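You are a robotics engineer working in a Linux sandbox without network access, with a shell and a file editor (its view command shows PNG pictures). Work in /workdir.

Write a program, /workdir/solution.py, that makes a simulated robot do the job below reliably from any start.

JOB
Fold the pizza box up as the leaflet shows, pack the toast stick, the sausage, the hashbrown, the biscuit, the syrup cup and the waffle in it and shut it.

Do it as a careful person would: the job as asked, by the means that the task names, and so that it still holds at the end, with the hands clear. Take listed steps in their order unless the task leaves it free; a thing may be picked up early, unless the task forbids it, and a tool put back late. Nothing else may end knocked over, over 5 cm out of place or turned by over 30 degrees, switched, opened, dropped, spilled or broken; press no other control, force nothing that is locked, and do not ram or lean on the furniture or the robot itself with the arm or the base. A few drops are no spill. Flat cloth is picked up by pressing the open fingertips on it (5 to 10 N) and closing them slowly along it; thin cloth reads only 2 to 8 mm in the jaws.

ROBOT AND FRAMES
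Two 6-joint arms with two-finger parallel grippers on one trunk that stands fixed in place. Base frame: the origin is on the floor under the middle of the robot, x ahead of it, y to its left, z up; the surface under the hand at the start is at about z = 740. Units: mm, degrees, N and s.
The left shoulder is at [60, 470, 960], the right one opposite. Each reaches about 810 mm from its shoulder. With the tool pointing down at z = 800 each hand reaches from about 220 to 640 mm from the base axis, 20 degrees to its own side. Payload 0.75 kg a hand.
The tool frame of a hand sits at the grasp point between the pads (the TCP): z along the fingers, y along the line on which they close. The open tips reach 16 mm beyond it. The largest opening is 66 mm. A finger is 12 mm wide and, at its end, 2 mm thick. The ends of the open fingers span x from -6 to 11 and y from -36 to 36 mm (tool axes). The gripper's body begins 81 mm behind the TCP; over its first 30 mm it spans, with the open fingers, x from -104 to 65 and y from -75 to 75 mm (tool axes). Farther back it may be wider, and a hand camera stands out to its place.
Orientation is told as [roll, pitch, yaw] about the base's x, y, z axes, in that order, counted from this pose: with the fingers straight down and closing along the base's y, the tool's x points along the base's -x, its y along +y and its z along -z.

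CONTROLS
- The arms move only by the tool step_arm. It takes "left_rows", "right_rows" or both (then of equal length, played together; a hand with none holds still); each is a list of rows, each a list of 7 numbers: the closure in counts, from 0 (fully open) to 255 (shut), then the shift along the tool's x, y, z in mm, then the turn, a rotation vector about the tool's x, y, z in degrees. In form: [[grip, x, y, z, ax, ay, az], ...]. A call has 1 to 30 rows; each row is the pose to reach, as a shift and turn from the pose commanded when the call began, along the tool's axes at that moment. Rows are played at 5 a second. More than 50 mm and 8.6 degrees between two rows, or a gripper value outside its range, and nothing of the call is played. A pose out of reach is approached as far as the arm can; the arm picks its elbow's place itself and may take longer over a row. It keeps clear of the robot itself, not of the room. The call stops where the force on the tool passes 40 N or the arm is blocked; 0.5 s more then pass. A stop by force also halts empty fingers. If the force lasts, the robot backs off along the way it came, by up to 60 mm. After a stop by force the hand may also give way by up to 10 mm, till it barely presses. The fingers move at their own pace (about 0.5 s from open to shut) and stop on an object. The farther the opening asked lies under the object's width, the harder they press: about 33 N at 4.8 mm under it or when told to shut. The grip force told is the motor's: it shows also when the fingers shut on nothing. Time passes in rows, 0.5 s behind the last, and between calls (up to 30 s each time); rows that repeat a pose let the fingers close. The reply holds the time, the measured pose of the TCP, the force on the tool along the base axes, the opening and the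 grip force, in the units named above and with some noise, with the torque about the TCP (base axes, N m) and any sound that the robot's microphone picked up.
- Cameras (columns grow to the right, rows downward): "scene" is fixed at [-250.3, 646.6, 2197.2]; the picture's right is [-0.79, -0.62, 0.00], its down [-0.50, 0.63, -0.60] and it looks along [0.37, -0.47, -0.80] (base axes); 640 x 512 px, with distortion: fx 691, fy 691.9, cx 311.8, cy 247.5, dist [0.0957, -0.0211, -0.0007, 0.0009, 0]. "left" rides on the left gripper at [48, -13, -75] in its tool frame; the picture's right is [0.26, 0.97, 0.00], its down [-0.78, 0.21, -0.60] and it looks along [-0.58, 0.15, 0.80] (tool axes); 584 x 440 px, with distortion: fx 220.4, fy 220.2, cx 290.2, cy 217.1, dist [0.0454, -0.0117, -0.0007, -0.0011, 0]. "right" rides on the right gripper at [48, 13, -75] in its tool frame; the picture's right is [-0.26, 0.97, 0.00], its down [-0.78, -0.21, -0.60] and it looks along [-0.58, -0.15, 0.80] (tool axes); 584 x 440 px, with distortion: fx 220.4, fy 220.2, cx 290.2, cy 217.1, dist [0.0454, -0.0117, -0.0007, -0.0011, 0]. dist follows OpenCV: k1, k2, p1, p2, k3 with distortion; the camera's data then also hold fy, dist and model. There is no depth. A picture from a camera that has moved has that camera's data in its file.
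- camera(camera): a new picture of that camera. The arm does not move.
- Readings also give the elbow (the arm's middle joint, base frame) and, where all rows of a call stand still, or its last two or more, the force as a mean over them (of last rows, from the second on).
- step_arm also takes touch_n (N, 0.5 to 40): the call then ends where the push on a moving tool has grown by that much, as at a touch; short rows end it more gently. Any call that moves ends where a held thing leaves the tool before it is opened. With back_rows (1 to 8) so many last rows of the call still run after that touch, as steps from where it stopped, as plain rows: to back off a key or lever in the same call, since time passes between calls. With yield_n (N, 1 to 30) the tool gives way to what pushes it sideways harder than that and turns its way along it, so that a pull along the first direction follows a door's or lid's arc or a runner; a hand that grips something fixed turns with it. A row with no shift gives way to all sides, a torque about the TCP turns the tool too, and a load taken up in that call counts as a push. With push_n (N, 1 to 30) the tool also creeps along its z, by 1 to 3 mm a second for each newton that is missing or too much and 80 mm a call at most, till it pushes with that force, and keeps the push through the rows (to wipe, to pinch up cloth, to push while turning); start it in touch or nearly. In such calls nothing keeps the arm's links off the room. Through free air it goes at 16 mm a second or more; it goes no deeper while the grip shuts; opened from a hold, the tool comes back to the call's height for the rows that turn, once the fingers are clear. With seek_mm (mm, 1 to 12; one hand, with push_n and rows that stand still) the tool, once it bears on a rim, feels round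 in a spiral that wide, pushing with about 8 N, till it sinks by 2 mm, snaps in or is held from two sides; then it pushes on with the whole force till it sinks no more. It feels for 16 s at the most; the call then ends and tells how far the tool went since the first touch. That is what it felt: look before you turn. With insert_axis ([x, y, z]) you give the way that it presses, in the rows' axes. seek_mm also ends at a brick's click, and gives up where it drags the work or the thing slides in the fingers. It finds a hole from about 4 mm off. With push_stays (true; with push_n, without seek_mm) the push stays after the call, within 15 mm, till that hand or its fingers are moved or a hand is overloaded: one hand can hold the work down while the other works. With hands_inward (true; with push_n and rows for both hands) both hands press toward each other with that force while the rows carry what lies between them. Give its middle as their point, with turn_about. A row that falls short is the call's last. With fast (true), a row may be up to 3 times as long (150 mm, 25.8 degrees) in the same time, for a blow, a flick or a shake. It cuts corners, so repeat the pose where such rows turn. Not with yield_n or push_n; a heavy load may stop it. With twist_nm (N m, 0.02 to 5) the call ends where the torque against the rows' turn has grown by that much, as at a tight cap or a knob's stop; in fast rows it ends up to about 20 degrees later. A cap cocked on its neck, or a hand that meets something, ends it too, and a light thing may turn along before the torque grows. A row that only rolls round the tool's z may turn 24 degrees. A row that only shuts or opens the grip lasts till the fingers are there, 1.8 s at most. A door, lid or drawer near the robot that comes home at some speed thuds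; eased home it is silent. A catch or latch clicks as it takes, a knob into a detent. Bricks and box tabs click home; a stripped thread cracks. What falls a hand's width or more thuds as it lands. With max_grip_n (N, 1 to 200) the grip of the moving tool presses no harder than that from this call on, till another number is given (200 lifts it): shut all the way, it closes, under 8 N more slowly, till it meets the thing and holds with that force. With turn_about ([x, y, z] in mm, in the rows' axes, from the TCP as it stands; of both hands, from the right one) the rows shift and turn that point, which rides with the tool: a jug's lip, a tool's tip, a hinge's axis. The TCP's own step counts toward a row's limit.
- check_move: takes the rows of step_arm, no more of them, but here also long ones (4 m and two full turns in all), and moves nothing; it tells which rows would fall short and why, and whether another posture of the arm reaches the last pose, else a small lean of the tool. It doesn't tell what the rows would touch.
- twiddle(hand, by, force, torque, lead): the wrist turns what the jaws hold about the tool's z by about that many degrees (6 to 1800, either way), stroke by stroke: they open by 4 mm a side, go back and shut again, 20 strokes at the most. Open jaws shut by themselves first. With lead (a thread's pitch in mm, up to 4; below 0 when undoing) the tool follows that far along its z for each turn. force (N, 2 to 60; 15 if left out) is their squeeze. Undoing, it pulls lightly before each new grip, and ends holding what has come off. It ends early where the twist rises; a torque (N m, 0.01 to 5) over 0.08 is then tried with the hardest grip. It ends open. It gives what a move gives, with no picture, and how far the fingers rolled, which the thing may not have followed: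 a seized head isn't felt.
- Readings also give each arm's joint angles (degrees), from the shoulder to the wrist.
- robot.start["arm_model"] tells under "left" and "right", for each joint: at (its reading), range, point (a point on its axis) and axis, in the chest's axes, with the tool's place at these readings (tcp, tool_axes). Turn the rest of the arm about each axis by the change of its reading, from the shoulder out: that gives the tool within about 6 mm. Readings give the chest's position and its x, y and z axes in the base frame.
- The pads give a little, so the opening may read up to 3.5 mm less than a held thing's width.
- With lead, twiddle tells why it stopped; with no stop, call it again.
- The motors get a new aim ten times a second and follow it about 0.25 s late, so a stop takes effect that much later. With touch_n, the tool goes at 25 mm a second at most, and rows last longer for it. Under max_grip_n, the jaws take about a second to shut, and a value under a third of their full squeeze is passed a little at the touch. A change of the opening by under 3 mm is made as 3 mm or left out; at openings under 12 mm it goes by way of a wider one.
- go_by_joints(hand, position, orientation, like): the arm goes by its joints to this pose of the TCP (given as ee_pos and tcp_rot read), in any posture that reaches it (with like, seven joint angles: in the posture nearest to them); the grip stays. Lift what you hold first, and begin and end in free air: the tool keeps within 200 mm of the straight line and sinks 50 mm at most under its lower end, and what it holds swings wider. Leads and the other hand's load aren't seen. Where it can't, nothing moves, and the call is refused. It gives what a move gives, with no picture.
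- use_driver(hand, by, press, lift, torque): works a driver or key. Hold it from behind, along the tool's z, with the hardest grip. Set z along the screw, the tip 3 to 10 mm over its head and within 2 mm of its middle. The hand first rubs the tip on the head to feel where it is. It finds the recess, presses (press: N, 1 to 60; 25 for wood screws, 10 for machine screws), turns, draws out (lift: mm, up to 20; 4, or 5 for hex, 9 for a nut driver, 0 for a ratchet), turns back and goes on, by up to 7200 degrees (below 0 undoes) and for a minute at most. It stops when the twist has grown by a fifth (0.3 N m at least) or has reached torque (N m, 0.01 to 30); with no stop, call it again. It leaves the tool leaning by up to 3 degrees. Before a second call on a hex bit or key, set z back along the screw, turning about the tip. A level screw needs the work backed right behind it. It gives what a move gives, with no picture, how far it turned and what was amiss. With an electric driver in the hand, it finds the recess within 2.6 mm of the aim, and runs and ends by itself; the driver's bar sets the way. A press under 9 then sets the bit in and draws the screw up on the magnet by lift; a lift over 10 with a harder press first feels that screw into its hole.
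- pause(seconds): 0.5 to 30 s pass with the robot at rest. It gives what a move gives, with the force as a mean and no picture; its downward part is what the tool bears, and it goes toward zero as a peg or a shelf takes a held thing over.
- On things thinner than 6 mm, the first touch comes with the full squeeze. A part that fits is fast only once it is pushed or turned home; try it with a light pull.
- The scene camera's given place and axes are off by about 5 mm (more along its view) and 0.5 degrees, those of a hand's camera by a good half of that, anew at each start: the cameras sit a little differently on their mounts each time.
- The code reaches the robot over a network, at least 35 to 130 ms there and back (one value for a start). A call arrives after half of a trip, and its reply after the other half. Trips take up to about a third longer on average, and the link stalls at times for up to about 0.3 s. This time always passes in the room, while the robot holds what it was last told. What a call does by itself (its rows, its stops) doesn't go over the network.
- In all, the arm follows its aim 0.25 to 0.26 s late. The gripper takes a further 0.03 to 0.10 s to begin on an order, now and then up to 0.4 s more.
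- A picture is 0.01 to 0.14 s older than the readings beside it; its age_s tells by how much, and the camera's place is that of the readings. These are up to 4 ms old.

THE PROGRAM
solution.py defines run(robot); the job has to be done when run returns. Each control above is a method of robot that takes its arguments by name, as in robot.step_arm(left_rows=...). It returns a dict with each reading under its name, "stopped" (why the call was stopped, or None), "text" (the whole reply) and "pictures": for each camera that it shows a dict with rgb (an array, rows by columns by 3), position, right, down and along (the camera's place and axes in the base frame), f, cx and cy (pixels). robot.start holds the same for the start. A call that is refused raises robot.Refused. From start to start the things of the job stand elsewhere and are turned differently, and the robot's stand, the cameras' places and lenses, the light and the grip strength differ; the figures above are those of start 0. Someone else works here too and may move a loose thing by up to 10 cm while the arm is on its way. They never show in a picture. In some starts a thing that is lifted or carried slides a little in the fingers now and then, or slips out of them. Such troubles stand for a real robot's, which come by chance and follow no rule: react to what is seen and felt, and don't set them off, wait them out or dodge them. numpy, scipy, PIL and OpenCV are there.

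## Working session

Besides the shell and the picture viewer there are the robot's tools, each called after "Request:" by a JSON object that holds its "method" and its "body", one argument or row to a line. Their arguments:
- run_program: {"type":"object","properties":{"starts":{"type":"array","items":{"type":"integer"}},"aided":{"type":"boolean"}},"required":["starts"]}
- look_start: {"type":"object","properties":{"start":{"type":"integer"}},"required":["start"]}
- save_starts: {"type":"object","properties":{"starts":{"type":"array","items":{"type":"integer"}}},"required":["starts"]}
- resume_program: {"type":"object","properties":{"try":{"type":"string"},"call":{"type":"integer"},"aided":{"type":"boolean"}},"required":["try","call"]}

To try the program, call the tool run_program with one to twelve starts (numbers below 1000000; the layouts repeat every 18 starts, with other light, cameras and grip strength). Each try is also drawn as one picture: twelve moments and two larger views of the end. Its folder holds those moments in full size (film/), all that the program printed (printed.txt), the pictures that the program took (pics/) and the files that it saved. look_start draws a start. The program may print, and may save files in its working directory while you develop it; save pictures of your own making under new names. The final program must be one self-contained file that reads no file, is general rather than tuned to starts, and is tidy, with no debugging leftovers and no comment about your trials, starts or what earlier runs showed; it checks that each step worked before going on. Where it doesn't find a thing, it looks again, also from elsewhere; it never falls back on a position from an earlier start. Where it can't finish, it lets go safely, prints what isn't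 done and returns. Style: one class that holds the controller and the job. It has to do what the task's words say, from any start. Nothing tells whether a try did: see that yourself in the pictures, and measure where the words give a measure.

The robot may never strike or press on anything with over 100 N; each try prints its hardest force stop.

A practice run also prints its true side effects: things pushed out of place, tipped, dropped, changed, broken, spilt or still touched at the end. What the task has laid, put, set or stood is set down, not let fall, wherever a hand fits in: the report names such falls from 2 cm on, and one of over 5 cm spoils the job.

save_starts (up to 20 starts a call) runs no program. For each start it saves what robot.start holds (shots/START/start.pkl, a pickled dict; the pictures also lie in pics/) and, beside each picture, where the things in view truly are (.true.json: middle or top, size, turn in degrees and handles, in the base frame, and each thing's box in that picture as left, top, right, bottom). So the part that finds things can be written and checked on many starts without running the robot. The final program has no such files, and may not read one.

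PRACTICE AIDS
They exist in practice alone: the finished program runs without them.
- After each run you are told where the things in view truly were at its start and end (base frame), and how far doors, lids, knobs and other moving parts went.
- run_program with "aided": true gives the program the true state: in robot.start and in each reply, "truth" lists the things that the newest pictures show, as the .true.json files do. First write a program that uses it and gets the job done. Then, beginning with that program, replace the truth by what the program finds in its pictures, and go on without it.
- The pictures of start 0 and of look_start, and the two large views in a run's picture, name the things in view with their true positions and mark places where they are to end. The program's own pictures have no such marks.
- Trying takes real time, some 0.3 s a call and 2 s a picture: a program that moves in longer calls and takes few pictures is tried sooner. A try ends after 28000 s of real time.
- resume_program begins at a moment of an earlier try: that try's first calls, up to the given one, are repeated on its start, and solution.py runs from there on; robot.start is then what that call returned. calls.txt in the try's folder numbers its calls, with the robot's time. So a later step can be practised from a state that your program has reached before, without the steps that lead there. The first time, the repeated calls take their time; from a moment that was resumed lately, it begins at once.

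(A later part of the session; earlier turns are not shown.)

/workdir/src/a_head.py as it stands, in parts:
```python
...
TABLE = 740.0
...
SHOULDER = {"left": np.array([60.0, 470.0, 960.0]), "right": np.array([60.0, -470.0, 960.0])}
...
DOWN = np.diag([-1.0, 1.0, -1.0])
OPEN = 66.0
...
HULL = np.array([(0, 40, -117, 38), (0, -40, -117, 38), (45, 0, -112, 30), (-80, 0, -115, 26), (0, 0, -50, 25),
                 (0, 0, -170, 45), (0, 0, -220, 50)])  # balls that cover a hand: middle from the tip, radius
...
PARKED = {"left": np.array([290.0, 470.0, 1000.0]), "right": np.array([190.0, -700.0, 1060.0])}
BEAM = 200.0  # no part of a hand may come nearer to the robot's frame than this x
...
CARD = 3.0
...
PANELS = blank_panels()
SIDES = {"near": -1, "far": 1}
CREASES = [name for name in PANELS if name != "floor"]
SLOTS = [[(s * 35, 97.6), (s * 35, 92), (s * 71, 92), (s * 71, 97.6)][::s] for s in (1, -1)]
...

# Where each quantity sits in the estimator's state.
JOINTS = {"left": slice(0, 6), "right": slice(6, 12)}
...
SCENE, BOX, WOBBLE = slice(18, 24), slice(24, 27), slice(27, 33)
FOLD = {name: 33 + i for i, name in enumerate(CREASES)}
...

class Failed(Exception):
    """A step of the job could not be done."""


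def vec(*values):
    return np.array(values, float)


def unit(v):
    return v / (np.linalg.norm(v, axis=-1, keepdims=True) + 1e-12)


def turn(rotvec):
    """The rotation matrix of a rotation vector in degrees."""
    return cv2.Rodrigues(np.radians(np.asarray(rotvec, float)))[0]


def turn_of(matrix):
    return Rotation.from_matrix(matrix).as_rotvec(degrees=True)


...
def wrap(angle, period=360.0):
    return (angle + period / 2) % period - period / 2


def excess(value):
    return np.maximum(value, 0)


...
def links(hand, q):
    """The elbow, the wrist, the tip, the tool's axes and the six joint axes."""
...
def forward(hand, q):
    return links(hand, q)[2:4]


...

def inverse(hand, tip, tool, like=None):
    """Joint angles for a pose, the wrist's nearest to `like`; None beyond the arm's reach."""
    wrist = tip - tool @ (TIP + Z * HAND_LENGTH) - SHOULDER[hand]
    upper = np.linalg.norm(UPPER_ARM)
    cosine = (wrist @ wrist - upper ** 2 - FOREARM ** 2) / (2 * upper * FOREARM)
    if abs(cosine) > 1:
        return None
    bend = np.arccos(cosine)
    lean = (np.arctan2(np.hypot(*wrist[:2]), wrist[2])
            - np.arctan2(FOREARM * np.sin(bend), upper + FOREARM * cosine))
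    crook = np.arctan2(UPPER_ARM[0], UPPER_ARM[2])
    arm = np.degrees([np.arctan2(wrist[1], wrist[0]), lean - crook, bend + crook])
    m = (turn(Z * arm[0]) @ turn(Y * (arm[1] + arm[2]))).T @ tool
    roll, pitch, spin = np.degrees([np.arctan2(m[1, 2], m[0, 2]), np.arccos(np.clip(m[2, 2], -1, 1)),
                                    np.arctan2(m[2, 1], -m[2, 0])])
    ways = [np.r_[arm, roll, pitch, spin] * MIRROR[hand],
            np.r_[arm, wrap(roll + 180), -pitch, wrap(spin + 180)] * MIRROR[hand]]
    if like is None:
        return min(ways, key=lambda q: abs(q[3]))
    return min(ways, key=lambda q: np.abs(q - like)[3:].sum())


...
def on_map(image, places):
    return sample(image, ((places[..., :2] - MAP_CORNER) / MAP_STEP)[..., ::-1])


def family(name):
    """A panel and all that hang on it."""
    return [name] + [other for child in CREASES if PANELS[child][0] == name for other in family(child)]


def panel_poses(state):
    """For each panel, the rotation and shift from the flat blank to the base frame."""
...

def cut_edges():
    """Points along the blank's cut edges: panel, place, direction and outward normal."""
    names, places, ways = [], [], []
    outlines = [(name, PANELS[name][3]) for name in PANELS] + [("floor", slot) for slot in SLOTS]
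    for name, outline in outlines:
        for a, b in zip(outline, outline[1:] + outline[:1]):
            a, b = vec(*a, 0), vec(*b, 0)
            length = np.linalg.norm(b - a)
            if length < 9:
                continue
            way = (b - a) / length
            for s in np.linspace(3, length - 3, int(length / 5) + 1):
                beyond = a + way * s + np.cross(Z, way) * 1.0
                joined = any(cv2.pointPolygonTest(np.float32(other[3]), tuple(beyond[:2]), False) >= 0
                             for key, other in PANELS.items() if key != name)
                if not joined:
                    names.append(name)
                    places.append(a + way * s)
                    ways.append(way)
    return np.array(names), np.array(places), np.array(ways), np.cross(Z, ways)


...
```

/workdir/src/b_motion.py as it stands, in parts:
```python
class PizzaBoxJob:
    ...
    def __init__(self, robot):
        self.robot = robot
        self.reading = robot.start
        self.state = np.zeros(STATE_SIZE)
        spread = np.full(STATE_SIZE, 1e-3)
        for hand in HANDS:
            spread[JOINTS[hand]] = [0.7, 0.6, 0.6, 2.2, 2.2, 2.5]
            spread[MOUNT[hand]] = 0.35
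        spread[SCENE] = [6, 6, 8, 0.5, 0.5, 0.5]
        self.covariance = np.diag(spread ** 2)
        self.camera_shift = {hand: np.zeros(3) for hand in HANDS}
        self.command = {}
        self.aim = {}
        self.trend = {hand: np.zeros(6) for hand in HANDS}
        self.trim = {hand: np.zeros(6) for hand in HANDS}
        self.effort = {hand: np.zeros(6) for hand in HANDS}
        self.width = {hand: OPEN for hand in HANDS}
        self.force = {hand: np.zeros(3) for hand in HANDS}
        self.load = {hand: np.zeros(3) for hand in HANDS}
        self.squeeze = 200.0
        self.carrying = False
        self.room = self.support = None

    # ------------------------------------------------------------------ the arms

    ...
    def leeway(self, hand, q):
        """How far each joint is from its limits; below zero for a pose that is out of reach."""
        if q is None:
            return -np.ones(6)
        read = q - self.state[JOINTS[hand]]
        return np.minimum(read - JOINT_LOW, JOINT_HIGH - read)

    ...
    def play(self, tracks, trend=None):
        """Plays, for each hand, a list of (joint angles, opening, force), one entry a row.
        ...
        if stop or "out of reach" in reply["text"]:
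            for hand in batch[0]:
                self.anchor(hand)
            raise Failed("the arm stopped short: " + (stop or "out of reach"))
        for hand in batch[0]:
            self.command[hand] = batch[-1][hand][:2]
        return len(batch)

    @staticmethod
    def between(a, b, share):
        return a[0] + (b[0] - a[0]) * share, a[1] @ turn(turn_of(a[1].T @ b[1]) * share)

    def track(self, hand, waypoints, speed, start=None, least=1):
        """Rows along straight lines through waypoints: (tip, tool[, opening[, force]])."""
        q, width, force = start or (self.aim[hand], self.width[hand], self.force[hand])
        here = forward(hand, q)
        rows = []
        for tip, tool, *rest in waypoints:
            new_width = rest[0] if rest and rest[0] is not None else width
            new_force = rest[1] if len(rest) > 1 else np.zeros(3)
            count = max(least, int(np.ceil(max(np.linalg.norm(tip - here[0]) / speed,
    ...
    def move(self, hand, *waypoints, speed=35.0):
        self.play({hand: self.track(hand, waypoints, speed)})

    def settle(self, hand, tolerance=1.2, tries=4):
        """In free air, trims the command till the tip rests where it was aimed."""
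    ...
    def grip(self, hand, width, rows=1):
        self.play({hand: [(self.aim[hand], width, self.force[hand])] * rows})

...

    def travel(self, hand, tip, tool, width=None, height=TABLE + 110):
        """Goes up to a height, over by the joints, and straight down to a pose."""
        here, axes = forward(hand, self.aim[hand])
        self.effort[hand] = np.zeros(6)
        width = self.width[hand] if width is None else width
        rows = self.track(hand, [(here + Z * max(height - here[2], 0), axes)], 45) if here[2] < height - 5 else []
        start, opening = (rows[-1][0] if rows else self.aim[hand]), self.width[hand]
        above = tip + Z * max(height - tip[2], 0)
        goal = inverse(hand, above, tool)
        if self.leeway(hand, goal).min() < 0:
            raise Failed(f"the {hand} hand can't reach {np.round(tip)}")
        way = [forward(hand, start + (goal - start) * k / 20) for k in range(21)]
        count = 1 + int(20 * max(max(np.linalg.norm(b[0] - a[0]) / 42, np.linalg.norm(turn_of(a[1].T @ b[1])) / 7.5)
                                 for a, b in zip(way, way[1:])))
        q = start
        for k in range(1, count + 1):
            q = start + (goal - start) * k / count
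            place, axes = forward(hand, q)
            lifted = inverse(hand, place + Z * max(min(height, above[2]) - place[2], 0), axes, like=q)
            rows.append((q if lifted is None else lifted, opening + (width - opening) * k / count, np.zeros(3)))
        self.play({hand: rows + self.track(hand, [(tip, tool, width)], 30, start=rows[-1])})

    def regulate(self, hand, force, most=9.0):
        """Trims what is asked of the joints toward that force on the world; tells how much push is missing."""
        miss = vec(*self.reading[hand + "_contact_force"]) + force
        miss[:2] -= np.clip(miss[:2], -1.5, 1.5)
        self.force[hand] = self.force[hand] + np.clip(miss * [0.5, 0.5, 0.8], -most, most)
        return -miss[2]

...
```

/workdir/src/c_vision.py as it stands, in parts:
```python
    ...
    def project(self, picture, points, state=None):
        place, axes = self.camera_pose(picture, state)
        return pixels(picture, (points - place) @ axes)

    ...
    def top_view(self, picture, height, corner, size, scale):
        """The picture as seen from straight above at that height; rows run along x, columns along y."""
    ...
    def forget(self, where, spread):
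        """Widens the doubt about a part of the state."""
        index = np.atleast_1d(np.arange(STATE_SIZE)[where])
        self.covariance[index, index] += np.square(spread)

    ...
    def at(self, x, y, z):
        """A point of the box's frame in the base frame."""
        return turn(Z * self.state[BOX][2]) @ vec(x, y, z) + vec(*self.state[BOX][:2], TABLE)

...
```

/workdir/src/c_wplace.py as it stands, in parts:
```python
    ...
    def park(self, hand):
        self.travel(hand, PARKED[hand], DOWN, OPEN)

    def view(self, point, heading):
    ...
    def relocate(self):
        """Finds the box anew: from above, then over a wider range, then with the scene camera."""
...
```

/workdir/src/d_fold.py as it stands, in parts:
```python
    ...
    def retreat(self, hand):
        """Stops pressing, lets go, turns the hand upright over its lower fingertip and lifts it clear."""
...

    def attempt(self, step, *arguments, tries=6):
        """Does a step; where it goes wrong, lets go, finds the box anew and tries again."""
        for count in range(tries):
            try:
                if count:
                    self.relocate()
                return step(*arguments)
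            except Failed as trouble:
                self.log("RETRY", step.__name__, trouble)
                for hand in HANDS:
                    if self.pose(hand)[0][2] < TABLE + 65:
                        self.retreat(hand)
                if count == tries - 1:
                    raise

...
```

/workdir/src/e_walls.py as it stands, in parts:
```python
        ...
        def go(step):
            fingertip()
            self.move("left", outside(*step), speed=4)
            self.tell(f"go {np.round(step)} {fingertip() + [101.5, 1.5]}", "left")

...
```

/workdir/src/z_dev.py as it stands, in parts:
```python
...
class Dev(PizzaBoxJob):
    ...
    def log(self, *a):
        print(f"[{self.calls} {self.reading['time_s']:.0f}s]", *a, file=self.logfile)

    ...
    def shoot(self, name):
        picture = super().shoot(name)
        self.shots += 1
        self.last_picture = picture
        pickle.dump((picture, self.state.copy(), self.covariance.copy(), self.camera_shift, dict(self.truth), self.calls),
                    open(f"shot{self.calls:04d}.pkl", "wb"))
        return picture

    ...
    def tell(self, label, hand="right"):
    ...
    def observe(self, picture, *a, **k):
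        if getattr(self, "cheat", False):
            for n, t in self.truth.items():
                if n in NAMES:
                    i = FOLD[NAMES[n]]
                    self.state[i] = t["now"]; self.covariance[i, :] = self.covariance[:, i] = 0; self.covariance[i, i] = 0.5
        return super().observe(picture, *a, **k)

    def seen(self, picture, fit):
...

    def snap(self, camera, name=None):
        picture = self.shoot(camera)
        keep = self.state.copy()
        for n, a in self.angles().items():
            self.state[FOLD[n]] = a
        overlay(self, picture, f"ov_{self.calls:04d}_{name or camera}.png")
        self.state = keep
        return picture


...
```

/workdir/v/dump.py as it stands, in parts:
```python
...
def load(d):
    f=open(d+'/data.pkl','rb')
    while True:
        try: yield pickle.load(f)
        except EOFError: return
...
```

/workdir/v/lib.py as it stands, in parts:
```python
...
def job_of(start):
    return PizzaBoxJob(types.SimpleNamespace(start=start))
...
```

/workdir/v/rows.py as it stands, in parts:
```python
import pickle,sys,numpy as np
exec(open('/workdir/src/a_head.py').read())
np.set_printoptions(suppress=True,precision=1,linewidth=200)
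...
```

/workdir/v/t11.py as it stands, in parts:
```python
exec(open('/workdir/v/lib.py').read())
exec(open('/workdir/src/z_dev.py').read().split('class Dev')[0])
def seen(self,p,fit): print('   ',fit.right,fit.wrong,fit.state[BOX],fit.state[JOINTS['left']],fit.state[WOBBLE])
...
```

```bash
cd /workdir; python3 - <<'E'
import re
p='src/a_head.py'; s=open(p).read()
s=s.replace('''# Where each quantity sits''','''# The board and the foods: size, radius of the corners, colour beside the table's wood, and grain.
Thing = namedtuple("Thing", "size corner tint grain")
THINGS = {
    "board": Thing((190, 300, 12), 0, (-0.03, -0.16, -0.48), 0.03),
    "toast stick": Thing((99, 27, 20), 3, (-0.02, 0.3, 0.32), 0.09),
    "sausage": Thing((85, 20, 20), 9, (0.17, -0.07, -0.45), 0.07),
    "hashbrown": Thing((80, 48, 17), 14, (0.01, 0.33, 0.27), 0.04),
    "biscuit": Thing((51, 51, 24), 25.5, (-0.12, -0.03, 0.46), 0.03),
    "syrup cup": Thing((46, 46, 22), 23, (0.21, 0.85, 0.0), 0.06),
    "waffle": Thing((55, 55, 17), 2, (0.03, 0.25, 0.0), 0.14),
}
# Where the foods go in the box, lengthwise along its x. This leaves room for the fingers, the wings and the flap.
PACKING = {"toast stick": (-26, -9), "sausage": (-34, -47), "hashbrown": (-36, 43),
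           "biscuit": (46, 54), "syrup cup": (52, -2), "waffle": (44, -60)}
CARRY = TABLE + 74  # the fingertips' height at which a food passes over the walls

# Where each quantity sits''')
s=s.replace('''class Failed(''','''Transfer = namedtuple("Transfer", "cost hand lean take put goal")  # take, put: the hand's turns about the food


class Failed(''').replace('''on wood


Transfer''','''on wood
Transfer''')
s=s.replace('''def inverse(hand''','''def arm_balls(hand, q, width):
    """Balls that cover the fingers, the hand and the forearm: their middles and radii."""
    elbow, wrist, tip, tool, _ = links(hand, q)
    fingers = [(0, s * (width + thickness) / 2, -depth, max(thickness / 2, 4.5))
               for depth, thickness in ((4, 4), (13, 7.5), (24, 12), (37, 17), (52, 23), (70, 26)) for s in (1, -1)]
    balls = np.vstack([fingers, HULL[HULL[:, 2] < -80]])
    return (np.vstack([tip + balls[:, :3] @ tool.T, np.linspace(wrist, elbow, 6)[1:]]),
            np.r_[balls[:, 3], np.full(5, 45)])


def outline_distance(places, size, corner):
    """How far places lie outside a rectangle with round corners about the origin; below zero inside it."""
    beyond = np.abs(places[..., :2]) - np.asarray(size)[..., :2] / 2 + np.asarray(corner)[..., None]
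    return np.linalg.norm(excess(beyond), axis=-1) + np.minimum(beyond.max(-1), 0) - corner


def clearance(middles, radii, solids):
    """The least gap between some balls and some slabs: (axes, middles, sizes, corner radii)."""
    axes, places, sizes, corners = solids
    local = np.einsum("bsi,sij->bsj", middles[:, None] - places, axes)
    aside, above = outline_distance(local, sizes, corners), np.abs(local[..., 2]) - sizes[:, 2] / 2
    return ((np.hypot(excess(aside), excess(above)) + np.minimum(np.maximum(aside, above), 0)).min(1) - radii).min()


def symmetry(name):
    """The least turn after which a thing looks the same."""
    (length, width, _), corner = THINGS[name][:2]
    return 180 if length != width else 90 if corner < width / 2 else 15


def inverse(hand''')
# crease edges
s=s.replace(s[s.index('def cut_edges'):],'''def box_edges():
    """Points along the panels' edges: panel, place, direction, outward normal, and the fold that must be
    bent for a crease to show as an edge (-1 for a cut edge)."""
    names, places, ways, folds = [], [], [], []
    outlines = [(name, PANELS[name][3]) for name in PANELS] + [("floor", slot) for slot in SLOTS]
    for name, outline in outlines:
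        for a, b in zip(outline, outline[1:] + outline[:1]):
            a, b = vec(*a, 0), vec(*b, 0)
            length = np.linalg.norm(b - a)
            if length < 9:
                continue
            way = (b - a) / length
            for s in np.linspace(3, length - 3, int(length / 5) + 1):
                beyond = a + way * s + np.cross(Z, way) * 1.0
                joined = [key for key, other in PANELS.items() if key != name
                          and cv2.pointPolygonTest(np.float32(other[3]), tuple(beyond[:2]), False) >= 0]
                if not joined or name in ("front", "top", "lid", *SIDES) and "ear" not in joined[0]:
                    names.append(name)
                    places.append(a + way * s)
                    ways.append(way)
                    folds.append(FOLD[name if joined[0] == PANELS[name][0] else joined[0]] if joined else -1)
    return np.array(names), np.array(places), np.array(ways), np.cross(Z, ways), np.array(folds)


EDGE_PANEL, EDGE_PLACE, EDGE_WAY, EDGE_OUT, EDGE_FOLD = box_edges()


''')
open(p,'w').write(s)

p='src/c_vision.py'; s=open(p).read()
s=s.replace('''    @staticmethod
    def hidden(eye, points, state):
        """Which of the box's edge points lie behind another of its panels."""
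        covered = np.zeros(len(points), bool)
''','''    def hidden(self, eye, points, state):
        """Which of the box's edge points don't show: on a flat crease, or behind a food or another panel."""
        covered = (EDGE_FOLD >= 0) & (state[EDGE_FOLD] < 60)
        for name, pose in self.things.items():
            if name in PACKING:
                size, corner = THINGS[name][:2]
                for height in (pose[2] + 3, pose[2] + size[2]):
                    share = (height - eye[2]) / (points[:, 2] - eye[2])
                    hit = (eye + (points - eye) * share[:, None] - pose[:3]) @ turn(Z * pose[3])
                    covered |= (share > 0) & (share < 1.05) & (outline_distance(hit, size, corner) < 8)
''')
open(p,'w').write(s)

p='src/b_motion.py'; s=open(p).read()
s=s.replace('''        self.room = self.support = None
''','''        self.room = self.support = None
        self.things = {}  # for the board and each food: x, y, the height it lies at, and its turn
''')
a=s.index('    def travel('); b=s.index('    def regulate(')
s=s[:a]+'''    def crossing(self, hand, start, goal, height, arch):
        """Joint angles from one posture to another, with the tip at least that high and in an arch above that."""
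        way = [forward(hand, start + (goal - start) * k / 20) for k in range(21)]
        count = 1 + int(arch / 25 + 20 * max(
            max(np.linalg.norm(b[0] - a[0]) / 42, np.linalg.norm(turn_of(a[1].T @ b[1])) / 7.5) for a, b in zip(way, way[1:])))
        path = []
        for share in np.linspace(0, 1, count + 1)[1:-1]:
            q = start + (goal - start) * share
            _, wrist, place, axes, _ = links(hand, q)
            lift = excess(height - place[2]) + arch * np.sqrt(np.sin(np.pi * share))
            radial = (wrist - SHOULDER[hand]) * [1, 1, 0]
            reach = np.sqrt(excess(max(np.linalg.norm(wrist - SHOULDER[hand]), 575) ** 2
                                   - (wrist[2] + lift - SHOULDER[hand][2]) ** 2))
            lifted = inverse(hand, place + Z * lift - unit(radial) * excess(np.linalg.norm(radial) - reach), axes, like=q)
            path.append(lifted if self.leeway(hand, lifted).min() > 0 else q)
        return path + [goal]

    def travel(self, hand, tip, tool, width=None, height=TABLE + 110):
        """Goes up to a height, over by the joints (in an arch where the lid is in the way) and straight down to a pose."""
        here, axes = forward(hand, self.aim[hand])
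        self.effort[hand] = np.zeros(6)
        width = self.width[hand] if width is None else width
        rows = self.track(hand, [(here + Z * max(height - here[2], 0), axes)], 45) if here[2] < height - 5 else []
        start, opening = (rows[-1][0] if rows else self.aim[hand]), self.width[hand]
        above = tip + Z * max(height - tip[2], 0)
        goal = inverse(hand, above, tool)
        if self.leeway(hand, goal).min() < 0:
            raise Failed(f"the {hand} hand can't reach {np.round(tip)}")
        lid = self.solids(family("lid"))
        path = max((self.crossing(hand, start, goal, min(height, above[2]), arch)
                    for arch in ((0, 70, 140, 210) if self.state[FOLD["back"]] > 15 else (0,))),
                   key=lambda path: round(min(25, *(clearance(*arm_balls(hand, q, OPEN), lid) for q in path)) / 4))
        rows += [(q, opening + (width - opening) * (k + 1) / len(path), np.zeros(3)) for k, q in enumerate(path)]
        self.play({hand: rows + self.track(hand, [(tip, tool, width)], 30, start=rows[-1])})

'''+s[b:]
open(p,'w').write(s)
E
cat > src/f_food.py <<'E'

    # ------------------------------------------------------------------ finding the foods

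    def solids(self, panels=CREASES, foods=()):
        """These panels and foods as slabs: axes, middles, sizes and corner radii."""
        poses, slabs = panel_poses(self.state), []
        for name in panels:
            low, high = np.min(PANELS[name][3], 0), np.max(PANELS[name][3], 0)
            rotation, shift = poses[name]
            slabs.append((rotation, rotation @ vec(*(low + high) / 2, CARD / 2) + shift, vec(*high - low, CARD), 0))
        for name in foods:
            pose, (size, corner, *_) = self.things[name], THINGS[name]
            slabs.append((turn(Z * pose[3]), pose[:3] + Z * size[2] / 2, size, corner))
        return [np.array(part, float) for part in zip(*slabs)]

    def ground(self, place):
        """The height of what lies under a place: the box's floor, the board or the table."""
        if np.abs(self.local(vec(*place[:2], 0))[:2]).max() < 98:
            return TABLE + CARD
        board, size = self.things["board"], THINGS["board"].size
        return TABLE + size[2] * (outline_distance((vec(*place[:2], 0) - board[:3]) @ turn(Z * board[3]), size, 0) < 0)

    @staticmethod
    def colours(rgb, blur):
        """A picture's redness, yellowness and brightness."""
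        red, green, blue = cv2.split(np.log(cv2.GaussianBlur(rgb.astype(np.float32), (0, 0), blur) + 8))
        return np.stack([red - green, green - blue, green], -1)

    def match(self, name, picture, near, span):
        """The best match, within a span of a place, of a thing that lies at that place's height: score and pose."""
        size, corner, tint, grain = THINGS[name]
        scale = 5.0 if name == "board" else 2.5 if span > 200 else 1.25
        half = int(np.hypot(*size[:2]) / 2 / scale) + 5
        origin = near[:2] - span - half * scale
        view = self.top_view(picture, near[2] + size[2] - (9 if name == "sausage" else 2), origin,
                             [2 * (span + half * scale)] * 2, scale)
        everything = self.colours(picture["rgb"], 1.5)
        wood = np.median(everything[(everything[..., 0] > 0.25) & (everything[..., 1] > 0.33)
                                    & (everything[..., 2] > np.log(50))], 0)
        alike = np.exp(-0.5 * (((self.colours(view, 1.6 / scale) - wood - tint) / [0.07, 0.2, 0.45]) ** 2).sum(-1))
        rough = np.abs(self.colours(view, 1.2 / scale) - self.colours(view, 4 / scale))[..., 2]
        rough = cv2.GaussianBlur(rough, (0, 0), 6 / scale)[half:-half, half:-half]
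        unlike = 0.25 * excess(np.abs(np.log((rough + 0.01) / (grain + 0.01))) - 0.45) * (name != "board")
        grid = np.stack(np.meshgrid(*[np.arange(-half, half + 1) * scale] * 2, indexing="ij"), -1)
        best = (-np.inf,)
        for yaw in np.arange(0, symmetry(name), 3 if symmetry(name) > 15 else 15):
            distance = outline_distance(grid @ turn(Z * yaw)[:2, :2], size, corner)
            inside, rim = np.clip(0.5 - distance / scale, 0, 1), (distance > 1) & (distance < 5 + 2 * scale)
            score = cv2.matchTemplate(np.float32(alike), np.float32(inside / inside.sum() - rim / rim.sum()),
                                      cv2.TM_CCORR) - unlike
            row, column = np.unravel_index(score.argmax(), score.shape)
            best = max(best, (score.max(), yaw, row, column))
        score, yaw, row, column = best
        return score, vec(*origin + (vec(row, column) + half) * scale, near[2], yaw)

    def sight(self, name, picture, near, span):
        """Looks for a food in a picture, about a place; notes where it lies and tells whether it was seen."""
        score, pose = self.match(name, picture, vec(*near[:2], self.ground(near)), span)
        if pose[2] != self.ground(pose):
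            score, pose = self.match(name, picture, vec(*pose[:2], self.ground(pose)), 25)
        self.spotted(name, picture, score, pose)
        if score > 0.3:
            self.things[name] = pose
        return score > 0.3

    def survey_foods(self, names):
        """Finds the board and these foods anywhere within reach: with the scene camera, else with the left hand's."""
        for hand in HANDS:
            self.park(hand)
        picture, middle = self.shoot("scene"), vec(470, 20, TABLE)
        self.things["board"] = self.match("board", picture, middle, 330)[1]
        missing = [name for name in names if not self.sight(name, picture, middle, 380)]
        tray, board = self.at(0, 0, 0), self.things["board"][:3]
        for place in (tray, (tray + board) / 2, board):
            if missing:
                self.overlook(place)
                picture = self.shoot("left")
                missing = [name for name in missing if not self.sight(name, picture, place, 190)]
        if missing:
            raise Failed(f"the {missing[0]} can't be found")

    def overlook(self, place):
        """Brings the left hand's camera over a place, or as near to it as it gets."""
        radial = (place - SHOULDER["left"]) * [1, 1, 0]
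        tip = SHOULDER["left"] + unit(radial) * np.clip(np.linalg.norm(radial) + 15, 330, 625)
        heading = np.degrees(np.arctan2(radial[1], radial[0]))
        self.travel("left", vec(max(tip[0], BEAM + 90), tip[1], TABLE + 150),
                    turn(Z * heading) @ turn(Y * -16) @ DOWN, OPEN)

    # ------------------------------------------------------------------ packing

    @staticmethod
    def holding(name, pose, yaw, lean, height=0.0):
        """The hand's pose when it holds a food, turned that far about it and leaning along it."""
        tool, half = turn(Z * (pose[3] + yaw)) @ turn(Y * lean) @ DOWN, THINGS[name].size[2] / 2
        tip = pose[:3] + Z * half + tool[:, 2] * (half - 4 - abs(lean) / 12) / -tool[2, 2]
        return tip + Z * height, tool

    def grips(self, hand, name, pose, spare):
        """For each lean, the cheapest turn of a hand about a food at a pose, with its cost. The jaws are
        that much wider than the food."""
        solids = self.solids(foods=[other for other in PACKING if other != name and other in self.things])

        def cost(yaw, lean):
            tip, tool = self.holding(name, pose, yaw, lean)
            strain = self.strain(hand, [(tip, tool), (vec(*tip[:2], CARRY + 4), tool)])
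            if strain == np.inf:
                return strain
            balls = arm_balls(hand, inverse(hand, tip, tool), min(THINGS[name].size[1] + spare, OPEN))
            return strain / 2 + abs(lean) / 4 + 6 * excess(3 - clearance(*balls, solids))

        return {lean: min((cost(yaw, lean), yaw) for yaw in range(0, 360, symmetry(name)))
                for lean in (0, 12, -12, 22, -22, 32, -32)}

    def stopovers(self, name):
        """Free poses between the arms, where one can set a food down for the other."""
        (length, width, height), _ = THINGS[name][:2]
        solids = self.solids(foods=[other for other in PACKING if other != name and other in self.things])
        places = sorted(product(range(BEAM_X, 600, 30), range(-240, 241, 30)),
                        key=lambda place: max(np.hypot(*(place - SHOULDER[hand][:2])) for hand in HANDS))
        found = []
        for place, yaw in product(places, (90, 45, 135) if symmetry(name) > 15 else (0,)):
            pose, axes = vec(*place, self.ground(place), yaw), turn(Z * yaw)
            corners = [pose[:3] + axes @ vec(a * (length / 2 + 4), b * (width / 2 + 14), 0) for a, b in product((1, -1), (1, -1))]
            line = pose[:3] + Z * height / 2 + np.outer([-1, 0, 1], axes[:, 0] * (length - width) / 2)
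            firm = pose[2] > TABLE or min(on_map(self.room, np.array(corners)).min(), on_map(self.support, np.array(corners)).min() - 25) > 0
            if firm and all(self.ground(corner) == pose[2] for corner in corners) and clearance(line, width / 2, solids) > 14:
                found.append(pose)
                if len(found) == 16:
                    break
        return found

    def slot(self, name):
        return vec(*self.at(*PACKING[name], CARD), self.state[BOX][2])

    def plan_transfer(self, name):
        """The cheapest way of bringing a food to its place, or to a stopover from which it can be brought there."""
        def grips(pose, spare):
            return {hand: self.grips(hand, name, pose, spare) for hand in HANDS}

        def best(takes, puts, goal):
            return min((Transfer(cost + puts[hand][lean][0], hand, lean, yaw, puts[hand][lean][1], goal)
                        for hand in HANDS for lean, (cost, yaw) in takes[hand].items()), key=lambda plan: plan.cost)

        takes, puts = grips(self.things[name], 16), grips(self.slot(name), 8)
        plans = [best(takes, puts, self.slot(name))]
        if plans[0].cost > 50 + min(cost for hand in HANDS for cost, _ in takes[hand].values()):
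            for pose in self.stopovers(name):
                there = grips(pose, 16)
                first = best(takes, there, pose)
                plans.append(first._replace(cost=first.cost + 30 + best(there, puts, pose).cost))
        plan = min(plans, key=lambda plan: plan.cost)
        if plan.cost == np.inf:
            raise Failed(f"the {name} is out of reach")
        return plan

    def pick_up(self, name):
        """Aims at a food till it lies where the hand's camera expects it, and takes it; tells the plan."""
        for _ in range(4):
            plan, expected = self.plan_transfer(name), self.things[name]
            hand = plan.hand
            self.log("plan", name, plan)
            self.park(HANDS[hand == "left"])
            tip, tool = self.holding(name, expected, plan.take, plan.lean)
            self.travel(hand, vec(*tip[:2], CARRY + 4), tool, OPEN, height=CARRY + 4)
            if not self.sight(name, self.shoot(hand), expected, 125):
                raise Failed(f"the {name} isn't where it was")
            pose = self.things[name]
            pose[3] = expected[3] + wrap(pose[3] - expected[3], symmetry(name)) * (symmetry(name) > 15)
            if np.linalg.norm(pose[:3] - expected[:3]) < 12 and abs(pose[3] - expected[3]) < 10:
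                break
        else:
            raise Failed(f"the {name} doesn't lie still")
        width = THINGS[name].size[1]
        holding = partial(self.holding, name, pose, plan.take, plan.lean)
        self.move(hand, (*holding(45), min(width + 18, OPEN)), holding(26), speed=12)
        self.settle(hand)
        self.move(hand, holding(), speed=7)
        self.settle(hand, tries=2)
        self.squeeze = 4.0
        self.grip(hand, 0, rows=6)
        self.tell("gripped " + name, hand)
        if abs(self.opening(hand) - width) > 8:
            raise Failed(f"the {name} isn't between the fingers")
        self.carrying = True
        return plan

    def set_down(self, hand, name, pose, yaw, lean):
        """Lowers the food that a hand holds to a pose, lets go and rises."""
        holding = partial(self.holding, name, pose, yaw, lean)
        self.move(hand, holding(55), holding(30), speed=12)
        self.settle(hand)
        self.move(hand, holding(1.5), speed=6)
        self.settle(hand, tries=2)
        self.tell("lowered " + name, hand)
        self.carrying, self.things[name] = False, pose
        self.grip(hand, min(self.opening(hand) + 9, OPEN), rows=3)
        self.move(hand, holding(26), speed=7)
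        self.move(hand, holding(55), (*holding(CARRY - pose[2]), OPEN), speed=15)

    def transfer(self, name):
        """Carries a food to its place in the box or to a stopover, and sees where it has come to lie."""
        _, hand, lean, take, put, goal = self.pick_up(name)
        origin, boxed = self.things[name], np.array_equal(goal, self.slot(name))

        def carry(pose, yaw):
            tip, tool = self.holding(name, pose, yaw, lean)
            self.travel(hand, vec(*tip[:2], CARRY), tool, height=CARRY)
            self.things[name] = pose + vec(0, 0, CARRY - tip[2], 0)

        try:
            self.move(hand, self.holding(name, origin, take, lean, 20), speed=7)
            carry(goal, put)
            picture = self.shoot(hand)
            score, held = self.match(name, picture, self.things[name], 15)
            self.spotted(name, picture, score, held)
            slid = vec(*(held - self.things[name])[:3], 0) * (score > 0.3)
            if boxed:
                self.forget(BOX, [3, 3, 1])
                self.observe(picture)
                goal = self.slot(name)
            self.set_down(hand, name, goal - slid, put, lean)
        except Failed:
            if self.carrying and self.opening(hand) > THINGS[name].size[1] - 8:
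                carry(origin, take)
                self.set_down(hand, name, origin, take, lean)
            self.carrying = False
            raise
        picture = self.shoot(hand)
        if not self.sight(name, picture, goal, 60):
            raise Failed(f"the {name} isn't where it was set down")

    def packed(self, name, tolerance):
        """Whether a food lies that near to its place, and clear of where the wings and the flap go."""
        pose, (size, corner, *_) = self.things[name], THINGS[name]
        axes = turn(Z * (pose[3] - self.state[BOX][2]))[:2, :2]
        extent = np.abs(axes) @ (vec(*size[:2]) / 2 - corner) + corner
        return (np.linalg.norm(pose[:2] - self.slot(name)[:2]) < tolerance
                and np.all(np.abs(self.local(pose[:3])[:2] + [0, 4]) + extent < [84, 93]))

    def pack(self, name):
        for count in range(8):
            try:
                if self.packed(name, 10 + 8 * max(count - 2, 0)):
                    return
                self.transfer(name)
            except Failed as trouble:
                self.log("RETRY", name, trouble)
                self.let_go()
                self.survey_foods([name])
                self.relocate()
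        if not self.packed(name, 200):
            raise Failed(f"the {name} isn't in the box")
E
sed -i 's/range(BEAM_X, 600, 30)/range(280, 600, 30)/' src/f_food.py
python3 - <<'E'
p='/workdir/src/z_dev.py'; s=open(p).read()
s=s.replace('''    def snap(self''','''    def spotted(self, name, picture, score, pose):
        t = self.truth.get(name)
        self.log("spot", name, picture["name"], f"{score:.2f}", "at", self.local(pose[:3]), int(wrap(pose[3] - self.state[BOX][2], 180)),
                 *(("err", pose[:2] - t["centre"][:2], round(pose[2] - t["foot_top_z"][0], 1), int(wrap(pose[3] - t["yaw"], symmetry(name))), "tilt", t["tilt"], "" if t["call"] == self.calls else "old") if t else ()))

    def snap(self''')
open(p,'w').write(s)
p='/workdir/src/d_fold.py'; s=open(p).read()
s=s.replace('''    def attempt(self''','''    def let_go(self):
        for hand in HANDS:
            if self.pose(hand)[0][2] < TABLE + 65:
                self.retreat(hand)

    def attempt(self''').replace('''                for hand in HANDS:
                    if self.pose(hand)[0][2] < TABLE + 65:
                        self.retreat(hand)
                if count''','''                self.let_go()
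                if count''')
open(p,'w').write(s)
p='/workdir/src/c_wplace.py'; s=open(p).read()
s=s.replace('''        self.travel(hand, PARKED[hand], DOWN, OPEN)
''','''        if np.linalg.norm(self.pose(hand)[0] - PARKED[hand]) > 30:
            self.travel(hand, PARKED[hand], DOWN, OPEN)
''')
open(p,'w').write(s)
E
cat > v/g4.py <<'E'
exec(open('/workdir/v/lib.py').read())
import time
data=pickle.load(open('/workdir/v/foods.pkl','rb')); L=pickle.load(open('/workdir/v/foodlabels.pkl','rb'))
R={}; t0=time.time()
for i,n,c,yaw in L:
    k,p,t=data[i]; j=job_of({}); cam='scene' if p['name']=='scene' else 'hand'
    if cam=='scene' and data[i-1][0]==k: continue
    s,pose=j.match(n,p,vec(470,20,752) if cam=='scene' else vec(*c,752),380 if cam=='scene' else 125)
    e=np.linalg.norm(pose[:2]-c); ye=wrap(pose[3]-yaw,symmetry(n))*(symmetry(n)>15)
    # second best: blank out the food
    q=dict(p); q['rgb']=p['rgb'].copy(); size=THINGS[n].size
    pts=np.array([vec(*c,z)+turn(Z*yaw)@vec(a*(size[0]/2+5),b*(size[1]/2+5),0) for a in (1,-1) for b in (1,-1) for z in (752,752+size[2])])
    cv2.fillConvexPoly(q['rgb'],cv2.convexHull(np.int32(j.project(p,pts))),(60,45,40))
    s2,p2=j.match(n,q,vec(470,20,752) if cam=='scene' else vec(*c,752),380 if cam=='scene' else 125)
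    R.setdefault((n,cam),[]).append((s,s2,e,abs(ye)))
    if e>6 or s<0.35 or s2>0.27: print(k,i,n,cam,round(s,2),round(s2,2),round(e,1),ye,p2[:2]-c)
for k,v in sorted(R.items()): v=np.array(v); print(k,len(v),'score',v[:,0].min().round(2),np.median(v[:,0]).round(2),'false',v[:,1].max().round(2),'err',np.median(v[:,2]).round(1),v[:,2].max().round(1),'yaw',v[:,3].max())
print(time.time()-t0)
for i,(k,p,t) in enumerate(data):
    if p['name']=='scene' and data[i-1][0]!=k and 'serving board' in t:
        s,pose=job_of({}).match('board',p,vec(470,20,TABLE),330); b=t['serving board']; print(k,round(s,2),pose[:2]-b['centre'][:2],wrap(pose[3]-b['yaw'],180),end=' | ')
E
python3 v/g4.py
```

```text
100 0 toast stick scene 0.64 0.35 1.8 1.0 [136.   -3.5]
100 3 sausage hand 0.22 0.05 1.2 0.0 [-113.75   65.  ]
100 3 hashbrown hand 0.3 0.09 1.8 2.0 [-113.75    5.  ]
100 6 syrup cup hand 0.06 0.01 4.0 0.0 [-78.75  38.75]
101 9 toast stick scene 0.56 0.35 0.0 -1.0 [  35.  -142.5]
101 9 hashbrown scene 0.68 0.33 2.2 0.0 [-58. 134.]
101 9 biscuit scene 0.8 0.31 1.1 -0.0 [-129.5 -401. ]
101 9 syrup cup scene 0.29 0.01 2.7 -0.0 [-38.5 232.5]
101 10 toast stick hand 0.51 0.27 0.0 -1.0 [  37.5 -125. ]
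101 10 sausage hand 0.44 0.16 7.3 4.0 [27.5 40. ]
101 11 toast stick hand 0.37 0.26 8.8 -1.0 [  33.75 -108.75]
101 14 biscuit hand 0.68 0.31 1.2 -0.0 [ 88.75 -16.25]
101 15 syrup cup hand 0.02 0.0 3.5 -0.0 [-15.    98.75]
101 16 waffle hand 0.4 0.19 11.5 -2.0 [117.5  -7.5]
102 18 toast stick scene 0.65 0.28 3.6 2.0 [ 51. 124.]
102 18 hashbrown scene 0.71 0.37 1.1 0.0 [ -51.5 -132. ]
102 18 syrup cup scene 0.28 0.01 1.8 0.0 [-123.5 -209. ]
102 19 toast stick hand 0.55 0.33 1.2 -4.0 [ 61.25 120.  ]
102 20 toast stick hand 0.55 0.17 14.3 -4.0 [-66.25 -78.75]
102 24 syrup cup hand 0.25 0.0 1.2 0.0 [-55.   -51.25]
102 25 waffle hand 0.47 0.18 25.3 -5.0 [117.5   61.25]
103 27 toast stick scene 0.66 0.35 2.5 2.0 [-75.  130.5]
103 27 hashbrown scene 0.85 0.29 1.1 0.0 [ 101.5 -114.5]
103 27 syrup cup scene 0.27 0.0 0.5 -0.0 [ 102. -220.]
103 27 waffle scene 0.62 0.29 1.1 4.0 [-63.5 -98. ]
103 28 hashbrown hand 0.88 0.33 0.0 3.0 [ 102.5  -113.75]
103 29 toast stick hand 0.25 0.27 137.1 -85.0 [-92.5  101.25]
103 29 sausage hand 0.29 0.12 1.8 4.0 [-27.5 122.5]
103 32 syrup cup hand 0.12 0.0 1.8 -0.0 [ 17.5 -70. ]
104 35 toast stick scene 0.6 0.33 1.5 1.0 [ 44. 140.]
104 35 syrup cup scene 0.28 0.0 2.1 -0.0 [ 88.5 -41.5]
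104 35 waffle scene 0.48 0.28 1.8 0.0 [-113.5   -1.5]
104 36 toast stick hand 0.6 0.33 1.2 -2.0 [ 60.  117.5]
104 37 toast stick hand 0.53 0.14 17.8 -2.0 [ 86.25 120.  ]
104 41 syrup cup hand 0.25 0.0 2.5 -0.0 [-53.75 -48.75]
104 42 waffle hand 0.31 0.16 20.8 -3.0 [13.75 75.  ]
105 44 hashbrown scene 0.7 0.31 0.7 0.0 [155.5   7. ]
105 44 syrup cup scene 0.25 0.02 4.7 -0.0 [232.5 -66.5]
105 45 sausage hand 0.3 0.07 0.0 4.0 [ 43.75 -16.25]
105 49 syrup cup hand 0.18 0.0 1.2 -0.0 [ 66.25 -32.5 ]
106 52 toast stick scene 0.62 0.29 1.6 1.0 [-78.5 103. ]
106 52 hashbrown scene 0.75 0.31 1.4 -1.0 [111.5 -96.5]
106 52 syrup cup scene 0.22 0.02 2.5 0.0 [91. 33.]
106 53 hashbrown hand 0.73 0.28 1.2 -1.0 [ 46.25 115.  ]
106 54 toast stick hand 0.56 0.35 0.0 -2.0 [-101.25  105.  ]
106 58 hashbrown hand 0.62 0.08 6.4 -4.0 [121.25 100.  ]
106 58 syrup cup hand 0.13 0.0 1.2 0.0 [ 20.   -68.75]
107 61 hashbrown scene 0.56 0.3 0.0 2.0 [-127.5  -62.5]
107 61 syrup cup scene 0.26 0.03 1.1 0.0 [-223.  -76.]
107 63 toast stick hand 0.54 0.22 9.1 -2.0 [121.25  45.  ]
107 64 sausage hand 0.34 0.04 1.8 -3.0 [-31.25 -32.5 ]
107 67 syrup cup hand 0.2 0.0 2.8 0.0 [-66.25 -17.5 ]
107 68 waffle hand 0.66 0.34 1.2 -3.0 [-90.   72.5]
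108 70 toast stick scene 0.62 0.29 0.5 1.0 [140.   2.]
108 70 hashbrown scene 0.67 0.31 1.1 2.0 [-144.  -27.]
108 70 syrup cup scene 0.31 0.02 4.0 -0.0 [-234.5   21. ]
108 70 waffle scene 0.42 0.28 1.8 0.0 [-54.  101.5]
110 71 toast stick scene 0.52 0.29 1.8 1.0 [-146.    -6.5]
110 71 sausage scene 0.29 0.18 6.3 -3.0 [-117.  252.]
110 71 syrup cup scene 0.21 0.04 2.1 0.0 [230.5 -54.5]
110 76 syrup cup hand 0.23 0.0 0.0 0.0 [101.25 -41.25]
112 79 toast stick scene 0.55 0.35 1.8 2.0 [   8.5 -143.5]
112 79 biscuit scene 0.82 0.32 1.1 -0.0 [ 348.5 -488. ]
112 79 syrup cup scene 0.14 0.04 4.5 -0.0 [  8.5 235.5]
112 81 toast stick hand 0.55 0.39 0.0 -1.0 [   8.75 -125.  ]
112 85 syrup cup hand 0.31 0.0 4.0 -0.0 [  7.5  106.25]
116 88 toast stick scene 0.6 0.38 1.1 0.0 [ 33.5 144.5]
116 88 hashbrown scene 0.8 0.28 1.6 1.0 [  -9. -147.]
116 88 syrup cup scene 0.26 0.0 4.3 -0.0 [ 79. -50.]
116 89 syrup cup hand 0.25 0.0 1.2 -0.0 [-41.25 -66.25]
116 91 hashbrown hand 0.6 0.1 13.5 -8.0 [ -35. -125.]
116 94 syrup cup hand 0.15 0.0 2.8 -0.0 [ 85. -80.]
116 95 biscuit hand 0.66 0.28 2.8 -0.0 [ 18.75 -68.75]
('biscuit', 'hand') 35 score 0.42 0.72 false 0.31 err 1.8 3.8 yaw 0.0
('biscuit', 'scene') 12 score 0.71 0.76 false 0.32 err 1.1 2.1 yaw 0.0
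('hashbrown', 'hand') 36 score 0.3 0.72 false 0.33 err 1.2 13.5 yaw 9.0
('hashbrown', 'scene') 12 score 0.56 0.71 false 0.37 err 1.1 2.2 yaw 2.0
('sausage', 'hand') 22 score 0.22 0.44 false 0.16 err 1.2 7.3 yaw 5.0
('sausage', 'scene') 12 score 0.29 0.44 false 0.19 err 2.6 6.3 yaw 6.0
('syrup cup', 'hand') 12 score 0.02 0.19 false 0.01 err 2.1 4.0 yaw 0.0
('syrup cup', 'scene') 12 score 0.14 0.26 false 0.04 err 2.6 4.7 yaw 0.0
('toast stick', 'hand') 12 score 0.25 0.54 false 0.39 err 1.2 137.1 yaw 85.0
('toast stick', 'scene') 12 score 0.52 0.6 false 0.38 err 1.7 3.6 yaw 2.0
('waffle', 'hand') 16 score 0.31 0.55 false 0.34 err 1.2 25.3 yaw 7.0
('waffle', 'scene') 12 score 0.39 0.46 false 0.29 err 1.6 4.5 yaw 9.0
33.330233573913574
100 0.23 [-81. -54.] 18.0 | 101 0.26 [-52. -46.] 4.0 | 102 0.2 [ 18. -83.] 1.0 | 103 0.21 [-242. -435.] -17.0 | 104 0.2 [-213. -312.] 18.0 | 105 0.19 [-131. -135.] -65.0 | 106 0.28 [ 59. -78.] -90.0 | 107 0.26 [ 272. -458.] -12.0 | 110 0.2 [-56. -31.] 18.0 | 112 0.23 [-201. -356.] -8.0 | 116 0.22 [-51. -76.] -70.0 | 
```

```bash
cd /workdir; python3 - <<'E'
p='src/a_head.py'; s=open(p).read()
s=s.replace('''(0.21, 0.85, 0.0), 0.06)''','''(0.23, 0.5, 0.0), 0.06)''')
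s=s.replace('''(0.17, -0.07, -0.45)''','''(0.19, -0.06, -0.45)''')
open(p,'w').write(s)
p='src/f_food.py'; s=open(p).read()
a=s.index('        alike = np.exp'); b=s.index('        rough = np.abs')
s=s[:a]+'''        spread = (0.07, 0.09, 0.25) if name == "board" else (0.075, 0.2, 0.45)
        alike = np.exp(-0.5 * (((np.minimum(self.colours(view, 1.6 / scale) - wood, [0.24, 0.5, 9]) - tint) / spread) ** 2).sum(-1))
'''+s[b:]
s=s.replace('''            inside, rim = np.clip(0.5 - distance / scale, 0, 1), (distance > 1) & (distance < 5 + 2 * scale)
''','''            inside = np.clip(0.5 - distance / scale, 0, 1) * (distance > -28)
            rim = (distance > 1) & (distance < 5 + 2 * scale)
''')
s=s.replace('''        if score > 0.3:
            self.things[name] = pose
        return score > 0.3
''','''        seen = score > max(0.2, *(self.match(other, picture, pose, 25)[0] for other in PACKING if other != name))
        if seen:
            self.things[name] = pose
        return seen
''').replace("* (score > 0.3)","* (score > 0.25)")
open(p,'w').write(s)
p='v/g4.py'; s=open(p).read()
s=s.replace("    R.setdefault((n,cam),[]).append((s,s2,e,abs(ye)))\n    if e>6 or s<0.35 or s2>0.27: print(k,i,n,cam,round(s,2),round(s2,2),round(e,1),ye,p2[:2]-c)",
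"""    riv=max(j.match(o,p,pose,25)[0] for o in PACKING if o!=n); riv2=max(j.match(o,q,p2,25)[0] for o in PACKING if o!=n)
    R.setdefault((n,cam),[]).append((s,s2*(s2>riv2),e,abs(ye),s-riv))
    if s<0.25 or s<riv+0.05 or s2>max(0.2,riv2): print(k,i,n,cam,round(s,2),round(riv,2),'false',round(s2,2),round(riv2,2),round(e,1),ye,p2[:2])""")
open(p,'w').write(s)
E
python3 v/g4.py | cut -c1-700
```

```text
100 0 biscuit scene 0.76 0.06 false 0.26 0.01 1.5 0.0 [ 550. -265.]
100 1 biscuit hand 0.76 0.1 false 0.2 0.03 3.5 0.0 [423.25  -1.75]
100 3 sausage hand 0.23 0.1 false 0.04 0.16 1.2 0.0 [242.25 203.  ]
100 3 hashbrown hand 0.31 0.32 false 0.09 0.27 1.8 2.0 [328.25 159.  ]
100 4 biscuit hand 0.6 0.07 false 0.26 0.01 2.8 0.0 [432.5   9.5]
100 5 biscuit hand 0.7 0.07 false 0.2 0.15 1.8 0.0 [543.75  21.25]
101 9 biscuit scene 0.81 0.04 false 0.31 0.04 1.1 -0.0 [ 302.5 -282.5]
101 11 toast stick hand 0.39 0.11 false 0.27 0.15 8.8 -1.0 [489.75 139.25]
101 15 syrup cup hand 0.09 0.19 false 0.01 0.65 1.8 -0.0 [490.75 107.75]
101 16 waffle hand 0.42 0.12 false 0.2 0.19 11.5 -2.0 [525.5   6.5]
102 23 biscuit hand 0.74 0.07 false 0.24 0.02 1.2 0.0 [528.  63.]
102 25 biscuit hand 0.64 0.08 false 0.25 0.02 2.5 0.0 [576.5  113.25]
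103 28 waffle hand 0.62 0.26 false 0.26 0.14 1.2 4.0 [458.75 279.75]
103 29 toast stick hand 0.25 0.52 false 0.27 0.55 137.1 -85.0 [455.5  109.25]
103 31 biscuit hand 0.75 0.04 false 0.21 0.03 1.2 -0.0 [641.  31.]
104 35 biscuit scene 0.82 0.07 false 0.21 0.08 1.1 -0.0 [ 302.5 -317.5]
104 40 biscuit hand 0.67 0.08 false 0.22 0.04 1.2 -0.0 [512.    29.75]
104 42 biscuit hand 0.48 0.07 false 0.25 0.03 1.8 -0.0 [572.5  35.5]
106 52 biscuit scene 0.77 0.06 false 0.2 0.03 1.8 0.0 [ 215.  -142.5]
107 61 biscuit scene 0.72 0.08 false 0.25 0.1 1.0 0.0 [ 297.5 -310. ]
110 71 biscuit scene 0.75 0.09 false 0.22 0.1 1.0 0.0 [ 240. -360.]
112 79 biscuit scene 0.82 0.05 false 0.32 0.05 1.1 -0.0 [ 792.5 -340. ]
112 81 toast stick hand 0.56 0.23 false 0.4 0.32 0.0 -1.0 [519.75 153.  ]
116 88 biscuit scene 0.78 0.04 false 0.2 0.04 1.6 -0.0 [ 222.5 -112.5]
116 95 biscuit hand 0.67 0.06 false 0.29 0.03 2.8 -0.0 [428.75  27.25]
('biscuit', 'hand') 35 score 0.43 0.73 false 0.29 err 1.2 3.8 yaw 0.0
('biscuit', 'scene') 12 score 0.72 0.77 false 0.32 err 1.1 2.1 yaw 0.0
('hashbrown', 'hand') 36 score 0.31 0.73 false 0.16 err 1.2 13.5 yaw 9.0
('hashbrown', 'scene') 12 score 0.57 0.71 false 0.0 err 1.1 2.2 yaw 2.0
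('sausage', 'hand') 22 score 0.23 0.48 false 0.0 err 1.2 2.8 yaw 5.0
('sausage', 'scene') 12 score 0.43 0.5 false 0.16 err 2.0 3.6 yaw 6.0
('syrup cup', 'hand') 12 score 0.09 0.57 false 0.0 err 1.8 4.0 yaw 0.0
('syrup cup', 'scene') 12 score 0.41 0.59 false 0.0 err 2.4 4.5 yaw 0.0
('toast stick', 'hand') 12 score 0.25 0.56 false 0.4 err 1.2 137.1 yaw 85.0
('toast stick', 'scene') 12 score 0.54 0.62 false 0.0 err 1.7 3.6 yaw 2.0
('waffle', 'hand') 16 score 0.32 0.56 false 0.26 err 1.2 25.3 yaw 7.0
('waffle', 'scene') 12 score 0.4 0.47 false 0.0 err 1.6 3.5 yaw 6.0
169.80517029762268
100 0.25 [-1. -4.] 0.0 | 101 0.33 [8. 4.] -2.0 | 102 0.29 [-12.  -3.] 1.0 | 103 0.41 [3. 0.] 1.0 | 104 0.27 [ 2. -7.] 0.0 | 105 0.29 [ 4. 15.] 1.0 | 106 0.47 [  9. -23.] 0.0 | 107 0.14 [-13.   2.] -6.0 | 110 0.3 [-16.  -1.] 0.0 | 112 0.35 [ 4. -1.] 1.0 | 116 0.24 [-1.  4.] -1.0 | 
```

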